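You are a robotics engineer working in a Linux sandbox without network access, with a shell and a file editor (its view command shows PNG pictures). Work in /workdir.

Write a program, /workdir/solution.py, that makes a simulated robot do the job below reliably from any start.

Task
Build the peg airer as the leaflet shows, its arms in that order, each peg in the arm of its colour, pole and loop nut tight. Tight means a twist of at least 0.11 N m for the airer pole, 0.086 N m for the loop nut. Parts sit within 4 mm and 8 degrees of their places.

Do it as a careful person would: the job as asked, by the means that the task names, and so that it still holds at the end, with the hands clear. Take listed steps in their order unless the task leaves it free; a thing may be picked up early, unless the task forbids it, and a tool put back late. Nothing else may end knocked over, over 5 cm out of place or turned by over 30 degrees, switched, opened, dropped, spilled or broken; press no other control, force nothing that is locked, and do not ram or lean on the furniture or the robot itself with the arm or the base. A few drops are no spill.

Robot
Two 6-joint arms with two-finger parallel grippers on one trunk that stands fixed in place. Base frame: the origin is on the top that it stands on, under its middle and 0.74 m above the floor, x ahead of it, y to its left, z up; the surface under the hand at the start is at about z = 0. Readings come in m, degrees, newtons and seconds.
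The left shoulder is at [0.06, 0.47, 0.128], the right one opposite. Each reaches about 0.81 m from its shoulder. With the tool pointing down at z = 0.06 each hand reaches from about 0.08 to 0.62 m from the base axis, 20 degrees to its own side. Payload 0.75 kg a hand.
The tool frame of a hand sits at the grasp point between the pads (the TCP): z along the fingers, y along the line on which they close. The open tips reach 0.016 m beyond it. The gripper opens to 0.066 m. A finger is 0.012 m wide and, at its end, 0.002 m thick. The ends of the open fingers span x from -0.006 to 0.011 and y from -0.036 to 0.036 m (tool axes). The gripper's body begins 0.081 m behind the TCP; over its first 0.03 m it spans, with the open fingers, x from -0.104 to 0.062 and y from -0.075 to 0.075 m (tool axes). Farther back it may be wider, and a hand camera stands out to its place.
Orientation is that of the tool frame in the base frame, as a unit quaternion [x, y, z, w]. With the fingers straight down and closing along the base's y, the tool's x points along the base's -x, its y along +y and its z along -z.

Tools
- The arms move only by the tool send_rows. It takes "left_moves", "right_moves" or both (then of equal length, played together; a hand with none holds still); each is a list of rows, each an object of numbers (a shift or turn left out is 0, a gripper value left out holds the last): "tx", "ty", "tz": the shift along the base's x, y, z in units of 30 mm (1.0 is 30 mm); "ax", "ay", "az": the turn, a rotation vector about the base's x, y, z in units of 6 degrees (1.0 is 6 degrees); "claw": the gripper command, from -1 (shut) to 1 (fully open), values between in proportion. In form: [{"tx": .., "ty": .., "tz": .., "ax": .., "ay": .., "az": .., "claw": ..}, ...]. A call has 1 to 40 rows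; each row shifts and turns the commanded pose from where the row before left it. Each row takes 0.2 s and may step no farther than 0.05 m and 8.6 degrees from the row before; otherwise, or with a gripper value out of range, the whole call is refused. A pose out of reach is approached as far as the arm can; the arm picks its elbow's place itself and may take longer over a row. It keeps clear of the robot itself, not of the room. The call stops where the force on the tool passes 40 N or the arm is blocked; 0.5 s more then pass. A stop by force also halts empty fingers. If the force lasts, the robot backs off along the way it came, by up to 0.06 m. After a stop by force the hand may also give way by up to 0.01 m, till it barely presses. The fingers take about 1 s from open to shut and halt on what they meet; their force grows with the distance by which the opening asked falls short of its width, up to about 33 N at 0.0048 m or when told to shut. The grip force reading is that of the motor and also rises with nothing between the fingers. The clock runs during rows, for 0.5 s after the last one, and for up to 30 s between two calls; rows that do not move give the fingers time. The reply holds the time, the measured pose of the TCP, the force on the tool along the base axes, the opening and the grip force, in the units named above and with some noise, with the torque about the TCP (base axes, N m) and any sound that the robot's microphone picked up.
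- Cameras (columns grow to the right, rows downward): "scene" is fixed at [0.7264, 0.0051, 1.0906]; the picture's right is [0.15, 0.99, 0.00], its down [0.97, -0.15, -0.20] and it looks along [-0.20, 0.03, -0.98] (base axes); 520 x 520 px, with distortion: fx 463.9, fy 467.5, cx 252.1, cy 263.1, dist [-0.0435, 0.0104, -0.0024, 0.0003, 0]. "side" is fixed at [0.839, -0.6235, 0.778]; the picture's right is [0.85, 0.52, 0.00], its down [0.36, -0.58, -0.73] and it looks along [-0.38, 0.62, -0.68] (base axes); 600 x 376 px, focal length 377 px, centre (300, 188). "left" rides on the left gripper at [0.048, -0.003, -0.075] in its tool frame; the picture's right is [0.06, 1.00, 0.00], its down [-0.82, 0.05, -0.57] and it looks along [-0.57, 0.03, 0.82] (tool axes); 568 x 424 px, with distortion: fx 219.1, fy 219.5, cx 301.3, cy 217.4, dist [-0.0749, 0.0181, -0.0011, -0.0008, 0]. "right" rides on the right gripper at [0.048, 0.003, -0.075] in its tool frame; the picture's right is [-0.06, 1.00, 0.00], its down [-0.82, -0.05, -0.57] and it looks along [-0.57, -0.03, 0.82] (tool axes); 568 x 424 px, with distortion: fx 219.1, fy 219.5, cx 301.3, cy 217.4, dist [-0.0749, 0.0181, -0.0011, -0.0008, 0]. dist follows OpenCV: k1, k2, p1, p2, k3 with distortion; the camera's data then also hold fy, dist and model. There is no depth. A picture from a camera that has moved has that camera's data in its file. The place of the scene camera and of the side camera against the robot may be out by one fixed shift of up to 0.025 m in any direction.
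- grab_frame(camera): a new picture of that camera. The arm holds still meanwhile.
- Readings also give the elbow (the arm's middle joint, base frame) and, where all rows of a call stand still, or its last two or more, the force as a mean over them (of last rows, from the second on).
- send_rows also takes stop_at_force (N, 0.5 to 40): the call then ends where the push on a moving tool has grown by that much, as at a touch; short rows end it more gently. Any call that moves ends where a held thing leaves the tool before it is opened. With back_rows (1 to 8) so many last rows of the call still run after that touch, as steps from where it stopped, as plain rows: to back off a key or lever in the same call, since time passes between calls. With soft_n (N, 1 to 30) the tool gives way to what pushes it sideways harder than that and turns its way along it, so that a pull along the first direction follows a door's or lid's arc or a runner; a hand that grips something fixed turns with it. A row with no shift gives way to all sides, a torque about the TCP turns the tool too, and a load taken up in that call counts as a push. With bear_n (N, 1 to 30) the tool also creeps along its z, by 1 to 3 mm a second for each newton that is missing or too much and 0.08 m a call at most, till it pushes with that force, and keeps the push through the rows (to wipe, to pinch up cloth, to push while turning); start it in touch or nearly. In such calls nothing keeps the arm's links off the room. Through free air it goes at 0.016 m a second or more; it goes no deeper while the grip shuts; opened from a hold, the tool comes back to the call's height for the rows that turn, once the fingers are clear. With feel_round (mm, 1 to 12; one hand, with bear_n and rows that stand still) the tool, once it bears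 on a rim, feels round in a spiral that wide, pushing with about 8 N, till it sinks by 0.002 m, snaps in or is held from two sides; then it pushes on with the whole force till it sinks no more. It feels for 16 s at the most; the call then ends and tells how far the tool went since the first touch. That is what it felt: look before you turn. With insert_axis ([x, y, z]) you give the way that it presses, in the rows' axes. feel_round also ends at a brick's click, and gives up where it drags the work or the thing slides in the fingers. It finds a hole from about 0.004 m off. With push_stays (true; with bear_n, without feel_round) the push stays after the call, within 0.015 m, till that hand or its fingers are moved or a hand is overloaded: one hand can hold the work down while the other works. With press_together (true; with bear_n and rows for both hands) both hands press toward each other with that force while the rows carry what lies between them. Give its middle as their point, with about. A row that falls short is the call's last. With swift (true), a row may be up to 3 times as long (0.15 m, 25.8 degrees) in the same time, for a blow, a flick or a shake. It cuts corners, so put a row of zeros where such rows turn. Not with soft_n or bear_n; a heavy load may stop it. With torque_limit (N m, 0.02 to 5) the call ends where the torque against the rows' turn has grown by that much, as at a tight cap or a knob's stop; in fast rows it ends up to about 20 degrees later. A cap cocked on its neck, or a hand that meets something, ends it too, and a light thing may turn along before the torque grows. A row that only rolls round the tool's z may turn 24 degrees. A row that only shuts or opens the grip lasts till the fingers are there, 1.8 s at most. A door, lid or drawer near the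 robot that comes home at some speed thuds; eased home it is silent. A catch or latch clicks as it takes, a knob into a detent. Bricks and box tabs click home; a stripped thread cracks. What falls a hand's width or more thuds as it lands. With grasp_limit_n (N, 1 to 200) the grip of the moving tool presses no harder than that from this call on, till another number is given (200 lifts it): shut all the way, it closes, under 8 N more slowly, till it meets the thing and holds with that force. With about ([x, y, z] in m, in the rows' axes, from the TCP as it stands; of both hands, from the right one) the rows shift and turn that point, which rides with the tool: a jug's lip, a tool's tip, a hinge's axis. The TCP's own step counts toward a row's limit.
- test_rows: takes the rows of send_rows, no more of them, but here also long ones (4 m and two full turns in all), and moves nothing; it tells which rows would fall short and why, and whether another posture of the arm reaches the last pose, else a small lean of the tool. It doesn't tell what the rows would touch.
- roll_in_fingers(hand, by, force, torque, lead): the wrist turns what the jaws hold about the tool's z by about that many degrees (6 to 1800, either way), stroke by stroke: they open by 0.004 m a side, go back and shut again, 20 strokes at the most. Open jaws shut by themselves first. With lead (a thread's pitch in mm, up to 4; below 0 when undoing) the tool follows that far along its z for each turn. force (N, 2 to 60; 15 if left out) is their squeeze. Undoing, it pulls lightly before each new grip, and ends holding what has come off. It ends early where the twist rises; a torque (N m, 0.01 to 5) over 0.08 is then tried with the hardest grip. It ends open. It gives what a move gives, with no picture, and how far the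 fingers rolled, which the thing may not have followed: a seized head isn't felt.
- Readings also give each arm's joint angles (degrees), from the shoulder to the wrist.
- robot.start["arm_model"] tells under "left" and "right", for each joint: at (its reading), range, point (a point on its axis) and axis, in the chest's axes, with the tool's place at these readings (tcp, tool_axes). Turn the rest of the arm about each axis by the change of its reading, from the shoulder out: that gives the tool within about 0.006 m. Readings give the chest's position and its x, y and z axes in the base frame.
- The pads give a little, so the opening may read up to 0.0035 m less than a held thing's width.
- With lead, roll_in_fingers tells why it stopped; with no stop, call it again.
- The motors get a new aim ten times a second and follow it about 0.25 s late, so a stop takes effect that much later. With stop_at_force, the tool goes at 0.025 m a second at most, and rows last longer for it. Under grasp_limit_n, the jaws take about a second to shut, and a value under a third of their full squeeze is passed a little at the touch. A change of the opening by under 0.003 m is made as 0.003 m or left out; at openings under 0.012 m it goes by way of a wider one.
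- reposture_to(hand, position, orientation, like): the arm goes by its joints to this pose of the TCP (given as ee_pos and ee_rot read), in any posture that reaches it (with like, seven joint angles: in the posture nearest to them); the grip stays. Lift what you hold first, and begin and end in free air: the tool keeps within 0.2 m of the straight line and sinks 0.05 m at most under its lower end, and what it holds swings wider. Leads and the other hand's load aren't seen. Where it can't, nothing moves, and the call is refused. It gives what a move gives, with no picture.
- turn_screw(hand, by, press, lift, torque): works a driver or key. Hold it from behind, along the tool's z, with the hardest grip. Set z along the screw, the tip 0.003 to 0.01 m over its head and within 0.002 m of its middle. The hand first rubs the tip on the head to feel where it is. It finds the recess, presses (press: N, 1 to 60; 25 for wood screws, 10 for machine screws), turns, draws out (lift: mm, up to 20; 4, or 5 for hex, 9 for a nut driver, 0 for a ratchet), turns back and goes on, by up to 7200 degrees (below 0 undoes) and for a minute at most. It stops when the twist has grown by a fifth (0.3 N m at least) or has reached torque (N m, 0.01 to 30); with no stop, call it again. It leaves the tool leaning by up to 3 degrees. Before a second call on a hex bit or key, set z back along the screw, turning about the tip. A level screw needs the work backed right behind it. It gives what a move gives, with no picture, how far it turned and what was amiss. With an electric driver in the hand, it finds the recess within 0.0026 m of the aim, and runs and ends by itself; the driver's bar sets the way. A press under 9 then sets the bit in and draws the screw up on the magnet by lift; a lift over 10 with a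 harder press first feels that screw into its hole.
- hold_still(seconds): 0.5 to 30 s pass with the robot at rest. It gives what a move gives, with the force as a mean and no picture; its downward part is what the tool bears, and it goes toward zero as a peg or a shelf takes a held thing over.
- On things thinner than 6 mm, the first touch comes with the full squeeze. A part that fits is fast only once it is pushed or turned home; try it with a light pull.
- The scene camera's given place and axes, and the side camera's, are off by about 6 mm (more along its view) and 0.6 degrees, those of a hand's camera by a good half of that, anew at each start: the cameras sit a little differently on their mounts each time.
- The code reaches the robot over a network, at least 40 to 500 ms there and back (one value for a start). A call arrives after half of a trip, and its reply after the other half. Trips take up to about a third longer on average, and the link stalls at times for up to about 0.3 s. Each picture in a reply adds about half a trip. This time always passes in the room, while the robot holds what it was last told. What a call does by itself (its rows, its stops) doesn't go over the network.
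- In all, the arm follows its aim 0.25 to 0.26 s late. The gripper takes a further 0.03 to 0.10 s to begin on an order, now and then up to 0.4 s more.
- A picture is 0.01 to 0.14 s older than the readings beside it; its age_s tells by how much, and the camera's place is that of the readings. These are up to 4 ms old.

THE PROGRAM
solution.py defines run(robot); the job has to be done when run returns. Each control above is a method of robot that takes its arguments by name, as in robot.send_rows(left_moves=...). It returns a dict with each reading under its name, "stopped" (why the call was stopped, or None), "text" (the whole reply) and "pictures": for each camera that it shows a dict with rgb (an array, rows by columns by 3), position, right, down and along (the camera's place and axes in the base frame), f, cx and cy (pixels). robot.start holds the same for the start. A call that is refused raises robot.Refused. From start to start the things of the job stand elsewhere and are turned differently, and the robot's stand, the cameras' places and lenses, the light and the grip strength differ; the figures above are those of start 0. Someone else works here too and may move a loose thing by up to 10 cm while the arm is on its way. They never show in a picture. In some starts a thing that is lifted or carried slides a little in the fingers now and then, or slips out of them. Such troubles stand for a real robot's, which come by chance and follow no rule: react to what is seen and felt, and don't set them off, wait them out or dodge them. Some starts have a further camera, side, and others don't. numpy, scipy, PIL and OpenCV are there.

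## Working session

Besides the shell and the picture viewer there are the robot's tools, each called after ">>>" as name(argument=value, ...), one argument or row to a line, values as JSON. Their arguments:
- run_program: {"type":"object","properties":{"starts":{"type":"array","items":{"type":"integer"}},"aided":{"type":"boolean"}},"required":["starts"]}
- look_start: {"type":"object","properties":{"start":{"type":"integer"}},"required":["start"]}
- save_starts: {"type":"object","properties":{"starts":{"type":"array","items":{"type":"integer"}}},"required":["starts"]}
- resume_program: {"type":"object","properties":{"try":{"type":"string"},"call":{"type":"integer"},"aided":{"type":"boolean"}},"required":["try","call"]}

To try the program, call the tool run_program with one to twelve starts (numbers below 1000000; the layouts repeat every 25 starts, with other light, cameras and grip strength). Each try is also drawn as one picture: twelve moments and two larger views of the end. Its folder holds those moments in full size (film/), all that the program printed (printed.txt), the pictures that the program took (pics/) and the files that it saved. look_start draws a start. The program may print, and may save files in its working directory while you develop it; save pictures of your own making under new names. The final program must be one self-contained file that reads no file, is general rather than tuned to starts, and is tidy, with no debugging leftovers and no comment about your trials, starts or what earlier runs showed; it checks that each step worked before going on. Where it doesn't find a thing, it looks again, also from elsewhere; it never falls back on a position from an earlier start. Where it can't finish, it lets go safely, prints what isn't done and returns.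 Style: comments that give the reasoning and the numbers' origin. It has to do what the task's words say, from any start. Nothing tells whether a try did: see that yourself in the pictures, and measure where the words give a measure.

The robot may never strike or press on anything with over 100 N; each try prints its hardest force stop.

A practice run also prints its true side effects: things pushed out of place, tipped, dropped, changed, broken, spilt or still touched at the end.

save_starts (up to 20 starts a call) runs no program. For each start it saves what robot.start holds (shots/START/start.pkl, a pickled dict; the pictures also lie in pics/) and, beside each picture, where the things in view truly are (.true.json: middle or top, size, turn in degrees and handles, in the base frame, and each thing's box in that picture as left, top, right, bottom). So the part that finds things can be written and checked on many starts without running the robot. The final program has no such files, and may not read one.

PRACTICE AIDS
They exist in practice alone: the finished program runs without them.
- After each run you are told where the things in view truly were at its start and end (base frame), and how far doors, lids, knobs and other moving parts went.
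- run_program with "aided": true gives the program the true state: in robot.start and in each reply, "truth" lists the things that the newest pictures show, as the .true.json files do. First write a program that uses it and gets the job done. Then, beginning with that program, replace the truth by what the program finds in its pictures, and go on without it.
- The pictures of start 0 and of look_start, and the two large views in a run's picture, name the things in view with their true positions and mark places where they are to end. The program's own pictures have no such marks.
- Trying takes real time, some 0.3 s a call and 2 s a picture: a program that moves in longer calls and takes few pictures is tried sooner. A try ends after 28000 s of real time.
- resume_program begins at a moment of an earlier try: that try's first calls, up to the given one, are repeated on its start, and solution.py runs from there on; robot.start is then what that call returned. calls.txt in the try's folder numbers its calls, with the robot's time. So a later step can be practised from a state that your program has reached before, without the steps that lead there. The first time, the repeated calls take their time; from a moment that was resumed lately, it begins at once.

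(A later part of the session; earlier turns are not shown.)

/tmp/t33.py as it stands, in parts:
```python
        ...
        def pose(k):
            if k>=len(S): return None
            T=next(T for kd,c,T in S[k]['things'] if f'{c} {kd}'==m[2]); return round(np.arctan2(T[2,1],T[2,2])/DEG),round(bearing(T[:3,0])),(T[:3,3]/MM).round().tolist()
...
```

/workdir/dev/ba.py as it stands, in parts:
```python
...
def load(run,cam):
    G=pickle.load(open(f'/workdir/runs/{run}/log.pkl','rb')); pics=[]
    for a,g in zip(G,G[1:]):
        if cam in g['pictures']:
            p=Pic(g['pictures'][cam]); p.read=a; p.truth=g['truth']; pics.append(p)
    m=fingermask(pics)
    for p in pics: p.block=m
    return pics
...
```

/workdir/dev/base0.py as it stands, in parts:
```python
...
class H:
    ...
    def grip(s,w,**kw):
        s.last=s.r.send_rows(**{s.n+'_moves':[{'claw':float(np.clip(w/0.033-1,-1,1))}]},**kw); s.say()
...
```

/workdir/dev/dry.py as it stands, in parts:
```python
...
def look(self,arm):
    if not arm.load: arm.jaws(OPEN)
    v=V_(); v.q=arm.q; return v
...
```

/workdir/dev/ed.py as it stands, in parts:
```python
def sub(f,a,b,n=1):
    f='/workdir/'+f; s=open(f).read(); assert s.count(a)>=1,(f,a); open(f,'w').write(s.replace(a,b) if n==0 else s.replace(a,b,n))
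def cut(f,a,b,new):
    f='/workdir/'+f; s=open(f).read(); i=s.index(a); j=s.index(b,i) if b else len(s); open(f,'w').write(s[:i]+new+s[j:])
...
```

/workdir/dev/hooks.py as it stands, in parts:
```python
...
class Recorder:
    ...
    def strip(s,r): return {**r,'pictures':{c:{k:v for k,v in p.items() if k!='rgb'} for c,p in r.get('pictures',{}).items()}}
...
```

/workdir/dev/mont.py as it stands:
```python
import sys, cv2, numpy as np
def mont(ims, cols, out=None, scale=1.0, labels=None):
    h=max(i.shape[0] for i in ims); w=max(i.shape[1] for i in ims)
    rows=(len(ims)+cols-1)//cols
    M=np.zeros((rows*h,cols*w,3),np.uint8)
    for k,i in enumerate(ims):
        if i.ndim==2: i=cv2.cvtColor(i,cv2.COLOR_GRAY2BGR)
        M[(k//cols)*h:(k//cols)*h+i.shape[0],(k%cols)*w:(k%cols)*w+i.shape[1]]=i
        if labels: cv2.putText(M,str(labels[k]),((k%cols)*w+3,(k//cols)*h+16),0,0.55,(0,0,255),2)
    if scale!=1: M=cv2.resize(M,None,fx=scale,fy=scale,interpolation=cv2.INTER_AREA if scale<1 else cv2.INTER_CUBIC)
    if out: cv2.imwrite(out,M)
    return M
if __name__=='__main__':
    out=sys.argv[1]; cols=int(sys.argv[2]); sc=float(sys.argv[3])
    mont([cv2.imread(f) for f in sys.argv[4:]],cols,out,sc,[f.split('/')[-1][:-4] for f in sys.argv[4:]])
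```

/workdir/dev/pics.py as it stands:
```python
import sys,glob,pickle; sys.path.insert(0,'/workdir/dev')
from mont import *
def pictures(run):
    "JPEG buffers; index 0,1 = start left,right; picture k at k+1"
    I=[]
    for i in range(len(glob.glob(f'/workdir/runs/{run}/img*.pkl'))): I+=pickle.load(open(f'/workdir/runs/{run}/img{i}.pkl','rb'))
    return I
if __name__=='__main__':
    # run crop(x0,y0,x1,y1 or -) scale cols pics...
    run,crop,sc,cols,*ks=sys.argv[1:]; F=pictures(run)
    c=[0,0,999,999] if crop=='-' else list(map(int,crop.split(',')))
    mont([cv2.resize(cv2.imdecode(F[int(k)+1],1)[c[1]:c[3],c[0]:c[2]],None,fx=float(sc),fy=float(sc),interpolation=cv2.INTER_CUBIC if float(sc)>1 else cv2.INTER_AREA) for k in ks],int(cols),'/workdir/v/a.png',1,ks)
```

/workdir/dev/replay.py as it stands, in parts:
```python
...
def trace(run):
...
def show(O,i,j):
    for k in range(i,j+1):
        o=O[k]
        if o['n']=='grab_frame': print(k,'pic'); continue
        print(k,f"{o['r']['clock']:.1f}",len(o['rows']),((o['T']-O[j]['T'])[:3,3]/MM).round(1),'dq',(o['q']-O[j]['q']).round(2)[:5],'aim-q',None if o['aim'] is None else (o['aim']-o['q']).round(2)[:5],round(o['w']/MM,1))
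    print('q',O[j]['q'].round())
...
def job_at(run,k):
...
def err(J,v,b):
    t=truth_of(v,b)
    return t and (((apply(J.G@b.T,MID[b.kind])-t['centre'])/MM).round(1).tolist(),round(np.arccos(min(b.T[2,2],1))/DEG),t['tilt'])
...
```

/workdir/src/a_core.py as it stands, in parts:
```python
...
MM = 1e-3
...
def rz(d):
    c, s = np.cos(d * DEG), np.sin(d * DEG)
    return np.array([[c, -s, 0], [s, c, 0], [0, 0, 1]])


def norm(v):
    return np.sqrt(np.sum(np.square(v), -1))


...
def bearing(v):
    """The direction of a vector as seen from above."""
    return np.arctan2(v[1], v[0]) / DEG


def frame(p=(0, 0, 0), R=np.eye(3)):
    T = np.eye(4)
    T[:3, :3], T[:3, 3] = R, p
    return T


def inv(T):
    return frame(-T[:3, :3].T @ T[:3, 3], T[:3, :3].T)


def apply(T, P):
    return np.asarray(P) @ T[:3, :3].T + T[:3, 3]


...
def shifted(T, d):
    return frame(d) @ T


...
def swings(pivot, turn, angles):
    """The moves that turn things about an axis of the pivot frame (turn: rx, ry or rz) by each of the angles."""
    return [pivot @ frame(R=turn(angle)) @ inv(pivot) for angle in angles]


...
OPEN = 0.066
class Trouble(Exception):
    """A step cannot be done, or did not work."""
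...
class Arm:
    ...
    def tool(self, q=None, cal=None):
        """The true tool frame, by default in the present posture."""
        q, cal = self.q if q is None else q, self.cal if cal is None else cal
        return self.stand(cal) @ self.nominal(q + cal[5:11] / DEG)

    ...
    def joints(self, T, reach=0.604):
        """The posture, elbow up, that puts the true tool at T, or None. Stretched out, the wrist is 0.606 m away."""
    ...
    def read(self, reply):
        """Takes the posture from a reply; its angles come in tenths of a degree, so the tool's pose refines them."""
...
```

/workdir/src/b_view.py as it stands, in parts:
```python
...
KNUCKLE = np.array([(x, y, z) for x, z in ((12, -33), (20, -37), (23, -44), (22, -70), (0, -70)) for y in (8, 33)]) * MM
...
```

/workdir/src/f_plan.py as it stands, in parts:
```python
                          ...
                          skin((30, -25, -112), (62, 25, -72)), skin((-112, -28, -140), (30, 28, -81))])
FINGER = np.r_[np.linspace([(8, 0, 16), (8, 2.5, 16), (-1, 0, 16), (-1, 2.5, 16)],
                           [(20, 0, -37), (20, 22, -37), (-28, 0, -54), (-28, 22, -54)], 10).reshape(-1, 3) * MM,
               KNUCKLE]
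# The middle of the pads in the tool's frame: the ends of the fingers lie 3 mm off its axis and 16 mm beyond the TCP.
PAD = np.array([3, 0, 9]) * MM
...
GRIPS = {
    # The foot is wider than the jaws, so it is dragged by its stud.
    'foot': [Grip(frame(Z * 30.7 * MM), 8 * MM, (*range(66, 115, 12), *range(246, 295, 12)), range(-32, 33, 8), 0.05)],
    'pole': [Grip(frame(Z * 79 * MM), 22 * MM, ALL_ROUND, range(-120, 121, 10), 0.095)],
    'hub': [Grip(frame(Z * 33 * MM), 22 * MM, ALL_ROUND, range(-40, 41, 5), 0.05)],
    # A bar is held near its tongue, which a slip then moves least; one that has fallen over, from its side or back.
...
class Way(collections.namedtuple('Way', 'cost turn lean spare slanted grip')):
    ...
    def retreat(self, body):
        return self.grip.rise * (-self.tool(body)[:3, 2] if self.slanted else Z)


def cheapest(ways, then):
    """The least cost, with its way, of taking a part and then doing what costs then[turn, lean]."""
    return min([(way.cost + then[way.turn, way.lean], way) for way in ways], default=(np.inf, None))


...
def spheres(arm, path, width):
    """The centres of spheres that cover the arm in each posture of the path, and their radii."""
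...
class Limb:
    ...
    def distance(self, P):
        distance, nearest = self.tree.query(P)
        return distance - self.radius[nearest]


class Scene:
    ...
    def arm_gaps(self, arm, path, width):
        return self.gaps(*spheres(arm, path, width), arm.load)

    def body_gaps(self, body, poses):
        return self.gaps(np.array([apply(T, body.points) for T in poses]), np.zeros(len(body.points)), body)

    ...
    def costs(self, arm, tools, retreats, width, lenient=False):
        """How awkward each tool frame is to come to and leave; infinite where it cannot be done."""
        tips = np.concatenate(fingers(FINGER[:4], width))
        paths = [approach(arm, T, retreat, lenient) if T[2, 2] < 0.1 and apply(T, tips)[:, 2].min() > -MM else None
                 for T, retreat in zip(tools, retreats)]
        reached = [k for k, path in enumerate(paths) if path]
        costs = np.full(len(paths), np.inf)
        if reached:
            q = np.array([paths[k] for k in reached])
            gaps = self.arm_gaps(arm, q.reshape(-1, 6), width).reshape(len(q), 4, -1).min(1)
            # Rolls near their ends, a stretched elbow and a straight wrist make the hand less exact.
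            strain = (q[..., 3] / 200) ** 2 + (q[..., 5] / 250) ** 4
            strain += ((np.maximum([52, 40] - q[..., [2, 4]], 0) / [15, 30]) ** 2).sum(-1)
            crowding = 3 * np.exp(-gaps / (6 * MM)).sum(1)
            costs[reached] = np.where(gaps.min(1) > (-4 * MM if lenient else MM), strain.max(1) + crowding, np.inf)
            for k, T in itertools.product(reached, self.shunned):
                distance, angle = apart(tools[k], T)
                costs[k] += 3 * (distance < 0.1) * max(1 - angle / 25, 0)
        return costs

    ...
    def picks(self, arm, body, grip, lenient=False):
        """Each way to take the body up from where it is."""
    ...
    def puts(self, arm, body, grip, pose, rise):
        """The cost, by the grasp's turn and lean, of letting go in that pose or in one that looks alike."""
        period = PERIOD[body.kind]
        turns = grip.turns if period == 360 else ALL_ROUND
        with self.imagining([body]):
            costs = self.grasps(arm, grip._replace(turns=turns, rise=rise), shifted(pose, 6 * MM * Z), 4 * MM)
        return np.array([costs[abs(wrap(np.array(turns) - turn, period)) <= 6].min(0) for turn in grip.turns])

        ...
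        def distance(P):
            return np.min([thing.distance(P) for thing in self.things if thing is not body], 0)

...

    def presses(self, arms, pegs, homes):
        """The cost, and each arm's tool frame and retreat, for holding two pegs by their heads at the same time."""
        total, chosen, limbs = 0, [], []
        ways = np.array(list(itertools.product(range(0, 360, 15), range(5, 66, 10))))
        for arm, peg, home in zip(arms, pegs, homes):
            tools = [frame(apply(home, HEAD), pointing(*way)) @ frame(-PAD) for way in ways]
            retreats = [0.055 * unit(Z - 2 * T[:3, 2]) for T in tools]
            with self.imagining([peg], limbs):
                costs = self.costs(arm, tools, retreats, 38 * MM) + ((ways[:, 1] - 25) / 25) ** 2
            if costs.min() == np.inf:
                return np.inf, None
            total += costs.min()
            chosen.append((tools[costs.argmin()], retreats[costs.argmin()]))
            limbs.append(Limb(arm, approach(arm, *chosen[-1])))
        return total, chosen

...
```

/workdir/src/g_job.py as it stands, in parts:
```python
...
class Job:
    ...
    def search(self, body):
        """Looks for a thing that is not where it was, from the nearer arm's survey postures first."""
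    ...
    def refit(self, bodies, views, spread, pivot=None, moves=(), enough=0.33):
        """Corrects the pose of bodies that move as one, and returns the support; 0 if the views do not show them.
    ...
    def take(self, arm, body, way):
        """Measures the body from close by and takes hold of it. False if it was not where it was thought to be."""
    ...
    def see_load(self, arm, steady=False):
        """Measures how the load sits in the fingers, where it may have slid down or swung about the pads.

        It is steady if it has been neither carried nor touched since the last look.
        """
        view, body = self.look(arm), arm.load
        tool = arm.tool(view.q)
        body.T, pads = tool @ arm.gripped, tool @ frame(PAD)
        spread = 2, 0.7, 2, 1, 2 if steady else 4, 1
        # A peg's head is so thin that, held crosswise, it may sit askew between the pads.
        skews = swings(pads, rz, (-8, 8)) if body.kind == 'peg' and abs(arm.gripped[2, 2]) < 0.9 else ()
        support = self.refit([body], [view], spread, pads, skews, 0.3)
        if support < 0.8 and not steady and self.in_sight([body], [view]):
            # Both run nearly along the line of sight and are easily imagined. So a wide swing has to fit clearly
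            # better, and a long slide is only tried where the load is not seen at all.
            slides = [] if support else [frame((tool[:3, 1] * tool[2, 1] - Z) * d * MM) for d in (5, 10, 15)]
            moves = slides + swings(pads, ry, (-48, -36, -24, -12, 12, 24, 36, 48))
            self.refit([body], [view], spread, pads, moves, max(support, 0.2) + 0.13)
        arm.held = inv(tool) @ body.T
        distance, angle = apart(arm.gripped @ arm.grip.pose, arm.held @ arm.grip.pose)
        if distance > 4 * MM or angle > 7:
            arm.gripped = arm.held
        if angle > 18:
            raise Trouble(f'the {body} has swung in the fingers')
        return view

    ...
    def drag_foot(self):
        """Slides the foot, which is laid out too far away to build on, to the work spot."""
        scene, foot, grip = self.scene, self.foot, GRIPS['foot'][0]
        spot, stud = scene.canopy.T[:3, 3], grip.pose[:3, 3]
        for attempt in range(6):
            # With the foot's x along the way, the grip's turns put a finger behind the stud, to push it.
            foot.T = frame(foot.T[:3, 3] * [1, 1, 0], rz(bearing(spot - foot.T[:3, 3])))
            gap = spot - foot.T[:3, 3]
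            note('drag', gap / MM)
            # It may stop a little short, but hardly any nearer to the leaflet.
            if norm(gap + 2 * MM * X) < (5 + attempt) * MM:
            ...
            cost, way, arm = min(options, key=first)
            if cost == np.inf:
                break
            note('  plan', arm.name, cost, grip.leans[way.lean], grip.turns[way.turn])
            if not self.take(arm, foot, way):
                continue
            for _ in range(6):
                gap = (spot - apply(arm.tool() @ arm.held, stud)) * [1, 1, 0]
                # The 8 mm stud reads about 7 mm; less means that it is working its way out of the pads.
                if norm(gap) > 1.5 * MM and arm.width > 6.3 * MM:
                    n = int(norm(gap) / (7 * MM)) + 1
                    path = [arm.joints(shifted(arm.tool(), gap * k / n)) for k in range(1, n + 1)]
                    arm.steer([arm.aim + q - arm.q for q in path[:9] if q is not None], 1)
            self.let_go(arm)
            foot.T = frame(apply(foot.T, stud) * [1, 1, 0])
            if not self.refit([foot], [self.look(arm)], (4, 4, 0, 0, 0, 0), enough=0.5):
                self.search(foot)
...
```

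```bash
cd /workdir && cat > /tmp/t61.py <<'E'
exec(open('/workdir/dev/replay.py').read())
note=note_fit=lambda *a:0
for run,k,c in (('052_start638',109,790),('050_start603',115,862),('051_start619',33,121)):
    O=trace(run)
    c=next(i for i in range(c-3,c+4) if O[i]['r'].get('stopped'))
    J,v=job_at(run,k); a=v.arm; print(run,c,O[c]['r']['stopped'],O[c]['r']['left_ft_force'],O[c]['r']['left_moment'],len(O[c]['rows']))
    q0=O[c-1]['q']; T0=a.tool(q0); T1=a.tool(O[c]['q']); print(q0.round(),O[c]['q'].round()); print(T0.round(3)); print('moved',(T1-T0)[:3,3]/MM,'rows',np.array([[w['tx'],w['ty'],w['tz']] for w in O[c]['rows'] if 'tz' in w]).cumsum(0).round(2)*30)
    tray=J.trays[0]; print('tool in tray',apply(inv(tray.T),T0[:3,3])/MM)
    C=np.array([[x,y,74] for x in(-120,-85) for y in (-110,0,60,110)])*MM
    print((apply(inv(T1)@tray.T,C)/MM).round())
    P,r=spheres(a,[O[c]['q']],O[c]['w'])
    for t in J.scene.things:
        d=t.distance(P[0])-r
        if d.min()<.03: print(t,round(d.min()/MM,1),d.argmin(),(apply(inv(T1),P[0][d.argmin()])/MM).round())
E
python3 /tmp/t61.py; python3 dev/pics.py 052_start639 - 1 2 83 84; cp v/a.png v/b.png;  python3 dev/pics.py 052_start638 - 1 2 109 110; python3 -c "
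import cv2,numpy as np;cv2.imwrite('v/a.png',np.vstack([cv2.imread('v/a.png'),cv2.imread('v/b.png')]))"
```

```text
052_start638 790 stopped in row 4 (left hand): the force on the tool passed its limit at 56 N (the readings are from after the stop); the commanded pose is now the measured one [-4.6, -0.6, -0.5] [0.02, -0.3, 0.05] 8
[-2. 14. 98. -8. 63. 74.] [-2. 14. 99. -9. 60. 75.]
[[-0.269  0.961  0.06   0.483]
 [ 0.953  0.274 -0.131  0.427]
 [-0.143  0.022 -0.989  0.091]
 [ 0.     0.     0.     1.   ]]
moved [6.3249 0.128  0.9007] rows [[  1.5  -1.2   0.6]
 [  1.2  -0.  -10.2]
 [  0.9   0.9 -21. ]
 [  0.9   1.8 -31.8]
 [  0.6   3.  -42.6]
 [  0.3   3.9 -53.4]]
tool in tray [-62.1643 109.8814  91.2417]
[[-176. -144.   37.]
 [ -75. -102.   24.]
 [ -20.  -80.   16.]
 [  26.  -61.   10.]
 [-189. -111.   42.]
 [ -88.  -70.   28.]
 [ -33.  -47.   21.]
 [  13.  -28.   14.]]
grey parts tray 11.1 59 [ 11. -17.   4.]
blue peg 23.1 53 [ -1. -12.  16.]
050_start603 862 stopped in row 1 (left hand): the held thing left the tool; the commanded pose is now the measured one [-4.5, 0.3, -0.1] [0.17, -0.23, 0.13] 1
[ -7.  27.  92. -45.  86. 127.] [ -7.  27.  92. -46.  86. 128.]
[[ 0.34   0.861 -0.378  0.43 ]
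 [ 0.573 -0.508 -0.643  0.278]
 [-0.745  0.002 -0.667  0.091]
 [ 0.     0.     0.     1.   ]]
moved [-0.2181 -0.4438  0.6458] rows []
tool in tray [-102.104   -39.7127   91.0834]
[[-33.  19.  64.]
 [ 31. -35.  -8.]
 [ 65. -65. -47.]
 [ 94. -89. -80.]
 [-21.  49.  51.]
 [ 42.  -5. -21.]
 [ 77. -34. -60.]
 [105. -59. -93.]]
grey parts tray 1.1 51 [  8. -15.  16.]
pink peg -1.5 54 [  9. -12.  10.]
051_start619 121 stopped in row 7 (left hand): the force on the tool passed its limit at 40 N (the readings are from after the stop); the commanded pose is now the measured one [-0.9, 0.4, -0.3] [-0.29, 0.03, -0.15] 7
[ -50.   32.   89.   50.  102. -133.] [ -50.   34.   90.   52.  100. -135.]
[[-0.147 -0.946  0.29   0.415]
 [-0.425  0.325  0.845  0.281]
 [-0.893  0.001 -0.449  0.104]
 [ 0.     0.     0.     1.   ]]
moved [  7.5792  -0.1661 -13.7579] rows [[  2.4   0.  -10.8]
 [  3.6   1.2 -20.1]
 [  4.8   2.1 -29.7]
 [  5.7   2.4 -39.3]
 [  6.6   2.7 -48.9]]
tool in tray [-106.8108  -92.0613  104.2639]
[[ 25.  14. -15.]
 [-20.  50.  79.]
 [-45.  70. 130.]
 [-66.  87. 172.]
 [ 21. -19.  -4.]
 [-25.  17.  90.]
 [-49.  37. 141.]
 [-70.  54. 183.]]
paper leaflet 13.3 452 [-179.  179. -165.]
grey parts tray 2.0 1 [ 8. 17. 16.]
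red peg -3.6 4 [ 9. 14. 10.]
```

View /workdir/v/a.png

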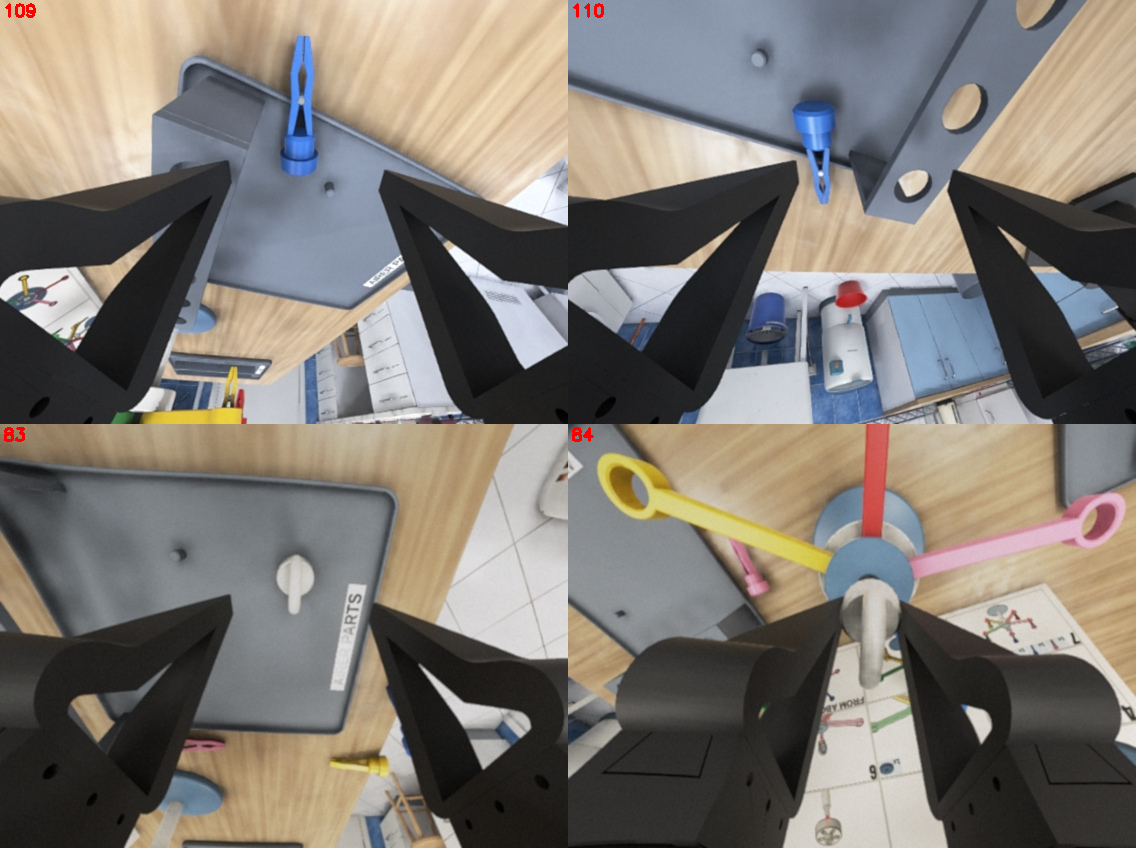

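```bash
cd /workdir && cat > /tmp/t61.py <<'E'
exec(open('/workdir/dev/replay.py').read())
note=note_fit=lambda *a:0
run,k,c='052_start638',109,790
O=trace(run); J,v=job_at(run,k); a=v.arm; tray=J.trays[0]; print('w',O[c]['w'],err(J,v,tray))
T0=a.tool(O[c-1]['q'])
for d in range(0,51,5):
    P,r=spheres(a,[a.joints(shifted(T0,-d*MM*Z))],O[c]['w']); D=tray.distance(P[0])-r
    print(d,round(D.min()/MM,1),(apply(inv(shifted(T0,-d*MM*Z)),P[0][D.argmin()])/MM).round())
b=J.B['blue peg']; W=J.scene.picks(a,b,GRIPS['peg'][2]); print([(round(w.cost,1),w.grip.turns[w.turn],w.grip.leans[w.lean],w.spare,w.slanted) for w in W][:30])
w=[w for w in W if w.grip.leans[w.lean]==96][0]; print(((shifted(w.tool(b),w.retreat(b))-T0)[:3,3]/MM).round(1),w.tool(b).round(3))
for s in np.linspace(0,1,11):
    T=shifted(w.tool(b),w.retreat(b)*s); P,r=spheres(a,[a.joints(T)],w.grip.width+2*w.spare); D=tray.distance(P[0])-r; print(round(D.min()/MM,1),(apply(inv(T),P[0][D.argmin()])/MM).round(),(apply(inv(T)@tray.T,[-.085,.11,.074])/MM).round())
show(O,788,791)
for i in (788,789,790): print(O[i]['r'].get('left_ft_force'),O[i]['r']['text'][:300])
E
python3 /tmp/t61.py
```

```text
w 0.0194 ([0.6, -1.4, 0.3], 0, 0)
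0 6.8 [  9. -14.  10.]
5 6.2 [ 11. -17.   4.]
10 3.9 [ 11. -17.   4.]
15 3.9 [ 11. -17.   4.]
20 3.9 [ 11. -17.   4.]
25 3.9 [ 11. -17.   4.]
30 3.9 [ 11. -17.   4.]
35 3.9 [ 11. -17.   4.]
40 3.9 [ 11. -17.   4.]
45 2.3 [ 12. -43. -33.]
50 -1.0 [ 12. -43. -33.]
[(np.float64(5.3), 168, -120, 0.008, False), (np.float64(5.1), 348, 120, 0.008, False), (np.float64(5.9), 0, 96, 0.004, False), (np.float64(7.5), 12, 144, 0.004, False), (np.float64(6.1), 180, -128, 0.004, False), (np.float64(7.1), 348, 112, 0.004, False)]
[  0.2   5.3 -15.9] [[-0.272  0.962  0.03   0.483]
 [ 0.955  0.274 -0.114  0.432]
 [-0.118 -0.002 -0.993  0.025]
 [ 0.     0.     0.     1.   ]]
1.6 [  8. -10.  16.] [ -2. -23. -49.]
3.4 [-22. -28. -38.] [ -1. -23. -44.]
3.4 [-22. -28. -38.] [ -1. -23. -39.]
3.7 [ 12. -43. -33.] [ -0. -23. -34.]
3.7 [ 12. -43. -33.] [  0. -23. -29.]
5.8 [-16. -23. -23.] [  1. -23. -24.]
6.0 [-16. -23. -23.] [  1. -23. -19.]
7.1 [-13. -21. -15.] [  2. -23. -14.]
7.1 [  9. -15.  10.] [  3. -23.  -9.]
7.1 [  9. -15.  10.] [  3. -23.  -4.]
7.1 [  9. -15.  10.] [  4. -23.   1.]
788 pic
789 1365.2 1 [-5.3 -0.5 -1.4] dq [-0.24  0.59 -0.8   0.58  2.64] aim-q [ 0.53  1.56  0.45  0.29 -0.35] 20.9
790 1366.7 8 [ 1.  -0.3 -0.3] dq [-0.05  0.    0.08 -0.   -0.42] aim-q [ 0.74  6.95  3.62  0.43 -6.15] 19.4
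791 1367.8 0 [0. 0. 0.] dq [0. 0. 0. 0. 0.] aim-q [ 0.2  -0.99  0.27 -0.18 -0.66] 22.4
q [-2. 14. 99. -9. 60. 75.]
None taken
[-9.8, -0.7, 17.4] clock: 1365.2
left_ee_pos: [0.4845, 0.4275, 0.0916]
left_ee_rot: [0.596, 0.799, -0.028, 0.071]
left_ft_force: [-9.8, -0.7, 17.4]
left_mean force: [-9.41, -1.0, 18.84]
left_moment: [-0.04, 0.06, 0.06]
left_gripper_width: 0.0209
left_grasp_force: 2.5
left_joint angles: [2.4, 14.4, 0.0, 98.2, 8.0, 62.7
[-4.6, -0.6, -0.5] clock: 1366.7
left_ee_pos: [0.491, 0.4276, 0.0925]
left_ee_rot: [0.596, 0.798, -0.015, 0.092]
left_ft_force: [-4.6, -0.6, -0.5]
left_moment: [0.02, -0.3, 0.05]
left_gripper_width: 0.0194
left_grasp_force: 0.0
left_joint angles: [2.2, 13.7, 0.0, 99.1, 8.6, 59.7, -75.2]
left_elbow: [0.189, 0.4651, 0.4
```

```bash
cd /workdir && python3 - <<'E'
exec(open('/workdir/dev/ed.py').read())
cut(F,"FINGER = np.r_[","# The middle of the pads",'''# A finger: its four edges from the tip up, its outer flank between them, and its knuckle.
EDGES = np.linspace([(8, 0, 16), (8, 2.5, 16), (-1, 0, 16), (-1, 2.5, 16)],
                    [(20, 0, -37), (20, 22, -37), (-28, 0, -54), (-28, 22, -54)], 10) * MM
FINGER = np.concatenate([*EDGES, *np.linspace(EDGES[2:, 1], EDGES[2:, 3], 5)[1:-1], KNUCKLE])
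''')
sub(F,"            gaps = self.arm_gaps(arm, q.reshape(-1, 6), width).reshape(len(q), 4, -1).min(1)\n",
'''            # At the end of its retreat the hand opens wide, to look.
            gaps = np.min([self.arm_gaps(arm, q[:, k], OPEN if k == 3 else width) for k in range(4)], 0)
''')
sub(F,'''    def presses(self, arms, pegs, homes):''','''    def drag(self, arms, foot, gap):
        """How to slide the foot over the gap, or as much of it as one grasp allows: (arm, way, where it gets to)."""
        grip, here = GRIPS['foot'][0], foot.T[:3, 3] * [1, 1, 0]
        legs = [share * rz(slant) @ gap for share in (1, 0.6, 0.3) for slant in (0, -25, 25, -50, 50)]
        for leg in sorted(legs, key=lambda leg: norm(gap - leg)):
            # With the foot's x along the way, the grip's turns put a finger behind the stud, to push it.
            foot.T = frame(here, rz(bearing(leg)))
            goal = shifted(foot.T, leg)
            if norm(gap - leg) < MM or self.body_gaps(foot, [goal])[0, 1:].min() > 0:
                options = [(*cheapest(self.picks(arm, foot, grip), self.puts(arm, foot, grip, goal, grip.rise)), arm)
                           for arm in arms]
                cost, way, arm = min(options, key=first)
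                if cost < np.inf:
                    note('  plan', arm.name, cost, grip.leans[way.lean], grip.turns[way.turn], leg / MM)
                    return arm, way, goal[:3, 3]
        raise Trouble('the foot cannot be reached')

    def presses(self, arms, pegs, homes):''')
cut(G,"        scene, foot, grip = self.scene, self.foot, GRIPS['foot'][0]","                # The 8 mm stud",'''        foot, stud = self.foot, GRIPS['foot'][0].pose[:3, 3]
        for attempt in range(8):
            gap = (self.scene.canopy.T - foot.T)[:3, 3] * [1, 1, 0]
            note('drag', gap / MM)
            # It may stop a little short, but hardly any nearer to the leaflet.
            if norm(gap + 2 * MM * X) < (5 + 0.7 * attempt) * MM:
                return
            arm, way, goal = self.scene.drag(self.arms, foot, gap)
            if not self.take(arm, foot, way):
                continue
            for _ in range(6):
                gap = (goal - apply(arm.tool() @ arm.held, stud)) * [1, 1, 0]
''')
sub(G,'''            slides = [] if support else [frame((tool[:3, 1] * tool[2, 1] - Z) * d * MM) for d in (5, 10, 15)]
            moves = slides + swings(pads, ry, (-48, -36, -24, -12, 12, 24, 36, 48))
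            self.refit([body], [view], spread, pads, moves, max(support, 0.2) + 0.13)
''','''            slides = [] if support else [frame((tool[:3, 1] * tool[2, 1] - Z) * d * MM) for d in (5, 10, 15)]
            moves = slides + swings(pads, ry, (-48, -36, -24, -12, 12, 24, 36, 48))
            self.refit([body], [view], spread, pads, moves, max(support + 0.13, 0.5))
''')
E
python3 - <<'E'
import pickle,glob,re
O=pickle.load(open('/tmp/loads.pkl','rb'))
for o in sorted(O,key=lambda o:o[0]):
    if o[0][0]<.36 or max(map(abs,o[5][:3]))>3: print(*o)
print()
for f in sorted(glob.glob('runs/0[345]*/log.txt')):
    for l in open(f):
        m=re.search(r'refit (\w+ \w+) ([\d.]+) \[([-\d, ]+)\] \d+ \[([^\]]*)\](.*)',l)
        if m and m[3].count(',') in (3,11):
            d=[float(x) for x in m[4].split()]
            if max(map(abs,d[:3]))>3.5 and float(m[2])>.3: print(f[5:-8],l.strip()[:210])
E
cat dev/drydrop.py
```

```text
[0.27, 0.61] 5 050_start600 98 yellow peg [2, 0, 0, 0, -16, 0] (1, 9) 16
[0.28, 0.76] 3 051_start619 92 blue arm [-1, 0, 1, 0, 22, 0] (1, 21) 21
[0.31, 0.37] 1 051_start619 119 white nut [-1, 0, 0, -1, 0, 0] (0, 0) 1
[0.31, 0.38] 3 048_start32 82 white nut [0, 0, -1, 0, 0, 0] (1, 0) 1
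[0.32, 0.32] 1 050_start608 77 white nut [0, 0, 0, 0, 0, 0] (0, 0) 1
[0.32, 0.66] 3 051_start613 91 red peg [-1, 0, 0, 3, 43, 7] (0, 42) 43
[0.34, 0.42] 1 048_start418 112 white nut [-1, 0, -1, 0, 0, 0] (0, 0) 0
[0.44, 0.47] 1 050_start600 127 yellow peg [-5, 0, -4, 0, -2, 0] (1, 82) 2
[0.49, 0.4] 5 051_start617 92 red peg [4, 0, 1, 0, 2, 0] (1, 56) 3
[0.51, 0.62] 1 050_start605 86 white nut [4, 0, 1, 0, 1, 0] (0, 1) 1
[0.57, 0.58] 1 048_start539 88 yellow peg [2, 0, 4, 0, 0, -8] (86, 82) 86

052_start639 801 c503 p84 refit white nut 0.41 [3, 2, 2, 4, -9, 0, -1, 0, -2, 1, -3, -6] 36 [-3.7 0.5 14.1 0.2 -2.7 -0.1] | err [-2.6, -0.2, -15.1] tilt 3/1
exec(open('/workdir/dev/dry.py').read())
def case(a):
    global J,note
    kind,rest,seed=a; rng=np.random.default_rng(seed); run=survey_runs()[rng.integers(26)]
    out=[]; note=lambda *a:out.append(' '.join(str(np.round(x,2 if np.size(x)==1 else 0)) if isinstance(x,(np.ndarray,float)) else str(x).strip() for x in a)) if a[0].strip() in ('direct','via','TROUBLE','meet') else 0
    class R: start=pickle.load(open(f'runs/{run}/log.pkl','rb'))[0]
    J=Job(R); t0=time.time(); S=J.scene
    for a,c in zip(J.arms,pickle.load(open(f'cache/{run}.pkl','rb'))[0]): a.cal=c; a.sag=np.zeros(6); a.q=a.aim=PARK.copy()
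    W=pickle.load(open(f'cache/{run}.world','rb')); J.leaflet=Body(*W[0]); J.places.update({p:frame(R=rz(72*k))@frame([o,0,h]) for P,o,h in ((J.bars,POCKET,.116),(J.pegs,POCKET+RING,.0835)) for k,p in enumerate(P)})
    S.things=[J.leaflet,J.foot,J.disc,J.hub,J.pole,J.nut,*J.trays,*J.bars,*J.pegs]
    for b in S.things: b.T=[w[2] for w in W if w[:2]==(b.kind,b.colour)][0]
    S.table=Delaunay(np.concatenate([apply(t.T,t.points) for t in S.things]+[[a.shoulder for a in J.arms]])[:,:2])
    S.canopy=Body('canopy',None,frame(S.work_spot(J.arms,J.leaflet,J.trays))); spot=S.canopy.T[:3,3]; J.foot.T=frame(spot)
    order=[J.pole,J.hub,*J.bars,J.disc,J.nut,*J.pegs]; b={'arm':J.bars[rng.integers(5)],'peg':J.pegs[rng.integers(5)]}.get(kind) or getattr(J,kind)
    for p in J.pegs:
        if norm((p.T[:3,3]-spot)[:2])<.17: p.T=frame([.3,.55,0])
    d=J.handy_pocket(); J.built+=order[:order.index(b)]; J.stand_airer(frame(spot,rz(d-72*(J.bars.index(b) if kind=='arm' else 4))))
    pose=RESTS[kind][rest][0]; src=b.T[:3,3]*[1,1,0]; c=apply(pose,b.points).mean(0)*[1,1,0]
    while True:
        P=src+(spot-src)*rng.uniform(0,.4)+np.r_[rng.normal(0,.04,2),0]; T=frame(P,rz(rng.uniform(0,360)))@frame(-c)@pose; T=shifted(T,-Z*apply(T,b.points)[:,2].min())
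        for h in (0,.004,.024 if kind=='arm' else 0):
            g=S.body_gaps(b,[shifted(T,Z*h)]).min()
            if g>-.5*MM: break
        if -.5*MM<g<3*MM: b.T=shifted(T,Z*h); break
    start=b.T; arm=J.right if kind=='arm' else J.left; base={'pole':J.foot,'hub':J.pole,'arm':J.hub,'disc':J.hub,'nut':J.disc}.get(kind) or J.bars[J.pegs.index(b)]
    if os.environ.get('WHY'):
        for g in GRIPS[kind]:
            w=S.picks(arm,b,g); print(seed,'picks',sorted({(g.turns[x.turn],g.leans[x.lean]) for x in w}),S.lifts(b,.05*Z))
        print('yaw',bearing(b.T[:3,0]),'places',[[p[0][:2,3].round(2).tolist() for p in S.free_places(b,[arm],r)] for r in STOPS[kind][1:2]])
        globals()['note']=print
    try: J.mount(arm,b,base); res='OK'
    except Exception as e: res='FAIL '+(str(e) if isinstance(e,Trouble) else traceback.format_exc()[-260:])
    return f"{seed} {run[9:]} {b} r{rest} at {(P[:2]/MM).round()} h{h} d{norm((P-arm.shoulder)[:2]):.2f} t{time.time()-t0:.0f} {res} {[o.replace(str(b),'') for o in out]}"
if __name__=='__main__':
    kind,rests,n=sys.argv[1:4]; s0=int(sys.argv[4]) if len(sys.argv)>4 else 0
    print('\n'.join(pmap(case,[(kind,int(rests[i%len(rests)]),i) for i in range(s0,s0+int(n))])))
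```

```bash
cd /workdir && ls && wc -l src/*.py && cat dev/ed.py && cat dev/mk.sh && cat dev/final.py
```

```text
cache
dev
pics
runs
shots
solution.py
src
src_v1
src_v10
src_v11
src_v12
src_v13
src_v2
src_v3
src_v4
src_v5
src_v6
src_v7
src_v8
src_v9
start0
v
   445 src/a_core.py
   120 src/b_view.py
    89 src/c_calib.py
   262 src/d_shapes.py
   154 src/e_find.py
   415 src/f_plan.py
   935 src/g_job.py
  2420 total
def sub(f,a,b,n=1):
    f='/workdir/'+f; s=open(f).read(); assert s.count(a)>=1,(f,a); open(f,'w').write(s.replace(a,b) if n==0 else s.replace(a,b,n))
def cut(f,a,b,new):
    f='/workdir/'+f; s=open(f).read(); i=s.index(a); j=s.index(b,i) if b else len(s); open(f,'w').write(s[:i]+new+s[j:])
A,B,C,D,E,F,G=['src/'+n+'.py' for n in ('a_core','b_view','c_calib','d_shapes','e_find','f_plan','g_job')]
import textwrap,re
def _at(f,start,k=0):
    L=open('/workdir/'+f).read().split('\n'); I=[i for i,l in enumerate(L) if l.strip().startswith(start)]
    assert I,(f,start); i=I[k]; return L,i,' '*(len(L[i])-len(L[i].lstrip()))
def com(f,start,text,k=0):
    L,i,p=_at(f,start,k); L[i:i]=sum([textwrap.wrap(t,120,initial_indent=p+'# ',subsequent_indent=p+'# ') for t in text.split('\n')],[]); open('/workdir/'+f,'w').write('\n'.join(L))
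def doc(f,start,text,k=0):
    L,i,p=_at(f,start,k); p+='    '
    if L[i+1].strip().startswith('"""'):
        j=i+1
        while not (L[j].rstrip().endswith('"""') and (j>i+1 or len(L[j].strip())>3)): j+=1
        del L[i+1:j+1]
        if not L[i+1]: del L[i+1]
    W=[]
    for t in ('"""'+text).split('\n'): W+=textwrap.wrap(t,120,initial_indent=p,subsequent_indent=p)+['']
    W=[W[0]+'"""'] if len(W)==2 else W[:-1]+[p+'"""']
    L[i+1:i+1]=W+['']*start.startswith('class'); open('/workdir/'+f,'w').write('\n'.join(L))
#!/bin/sh
cd /workdir; cat src/*.py dev/hooks.py > solution.py; [ -n "$1" ] && echo "LIMIT=$1" >> solution.py; [ -n "$2" ] && echo "MODES=$2" >> solution.py; python3 -c "import solution"
"Writes the final solution.py: src without the logging lines."
import glob,re,ast,sys
L=''.join(open(f).read() for f in sorted(glob.glob('/workdir/src/*.py'))).split('\n')
s='\n'.join(l for l in L if not re.match(r'\s*(if [^:]*: )?(note|spy|peek|trace|note_fit|DBG\.append)\(',l))
ast.parse(s); left=re.findall(r'\b(note|spy|peek|traced?|DBG|ST|note_fit)[(.\[]',s); assert not left,left
open(sys.argv[1] if len(sys.argv)>1 else '/workdir/solution.py','w').write(s)
print(s.count('\n'),'lines; long:',[(i+1,len(l)) for i,l in enumerate(s.split('\n')) if len(l)>120])
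```

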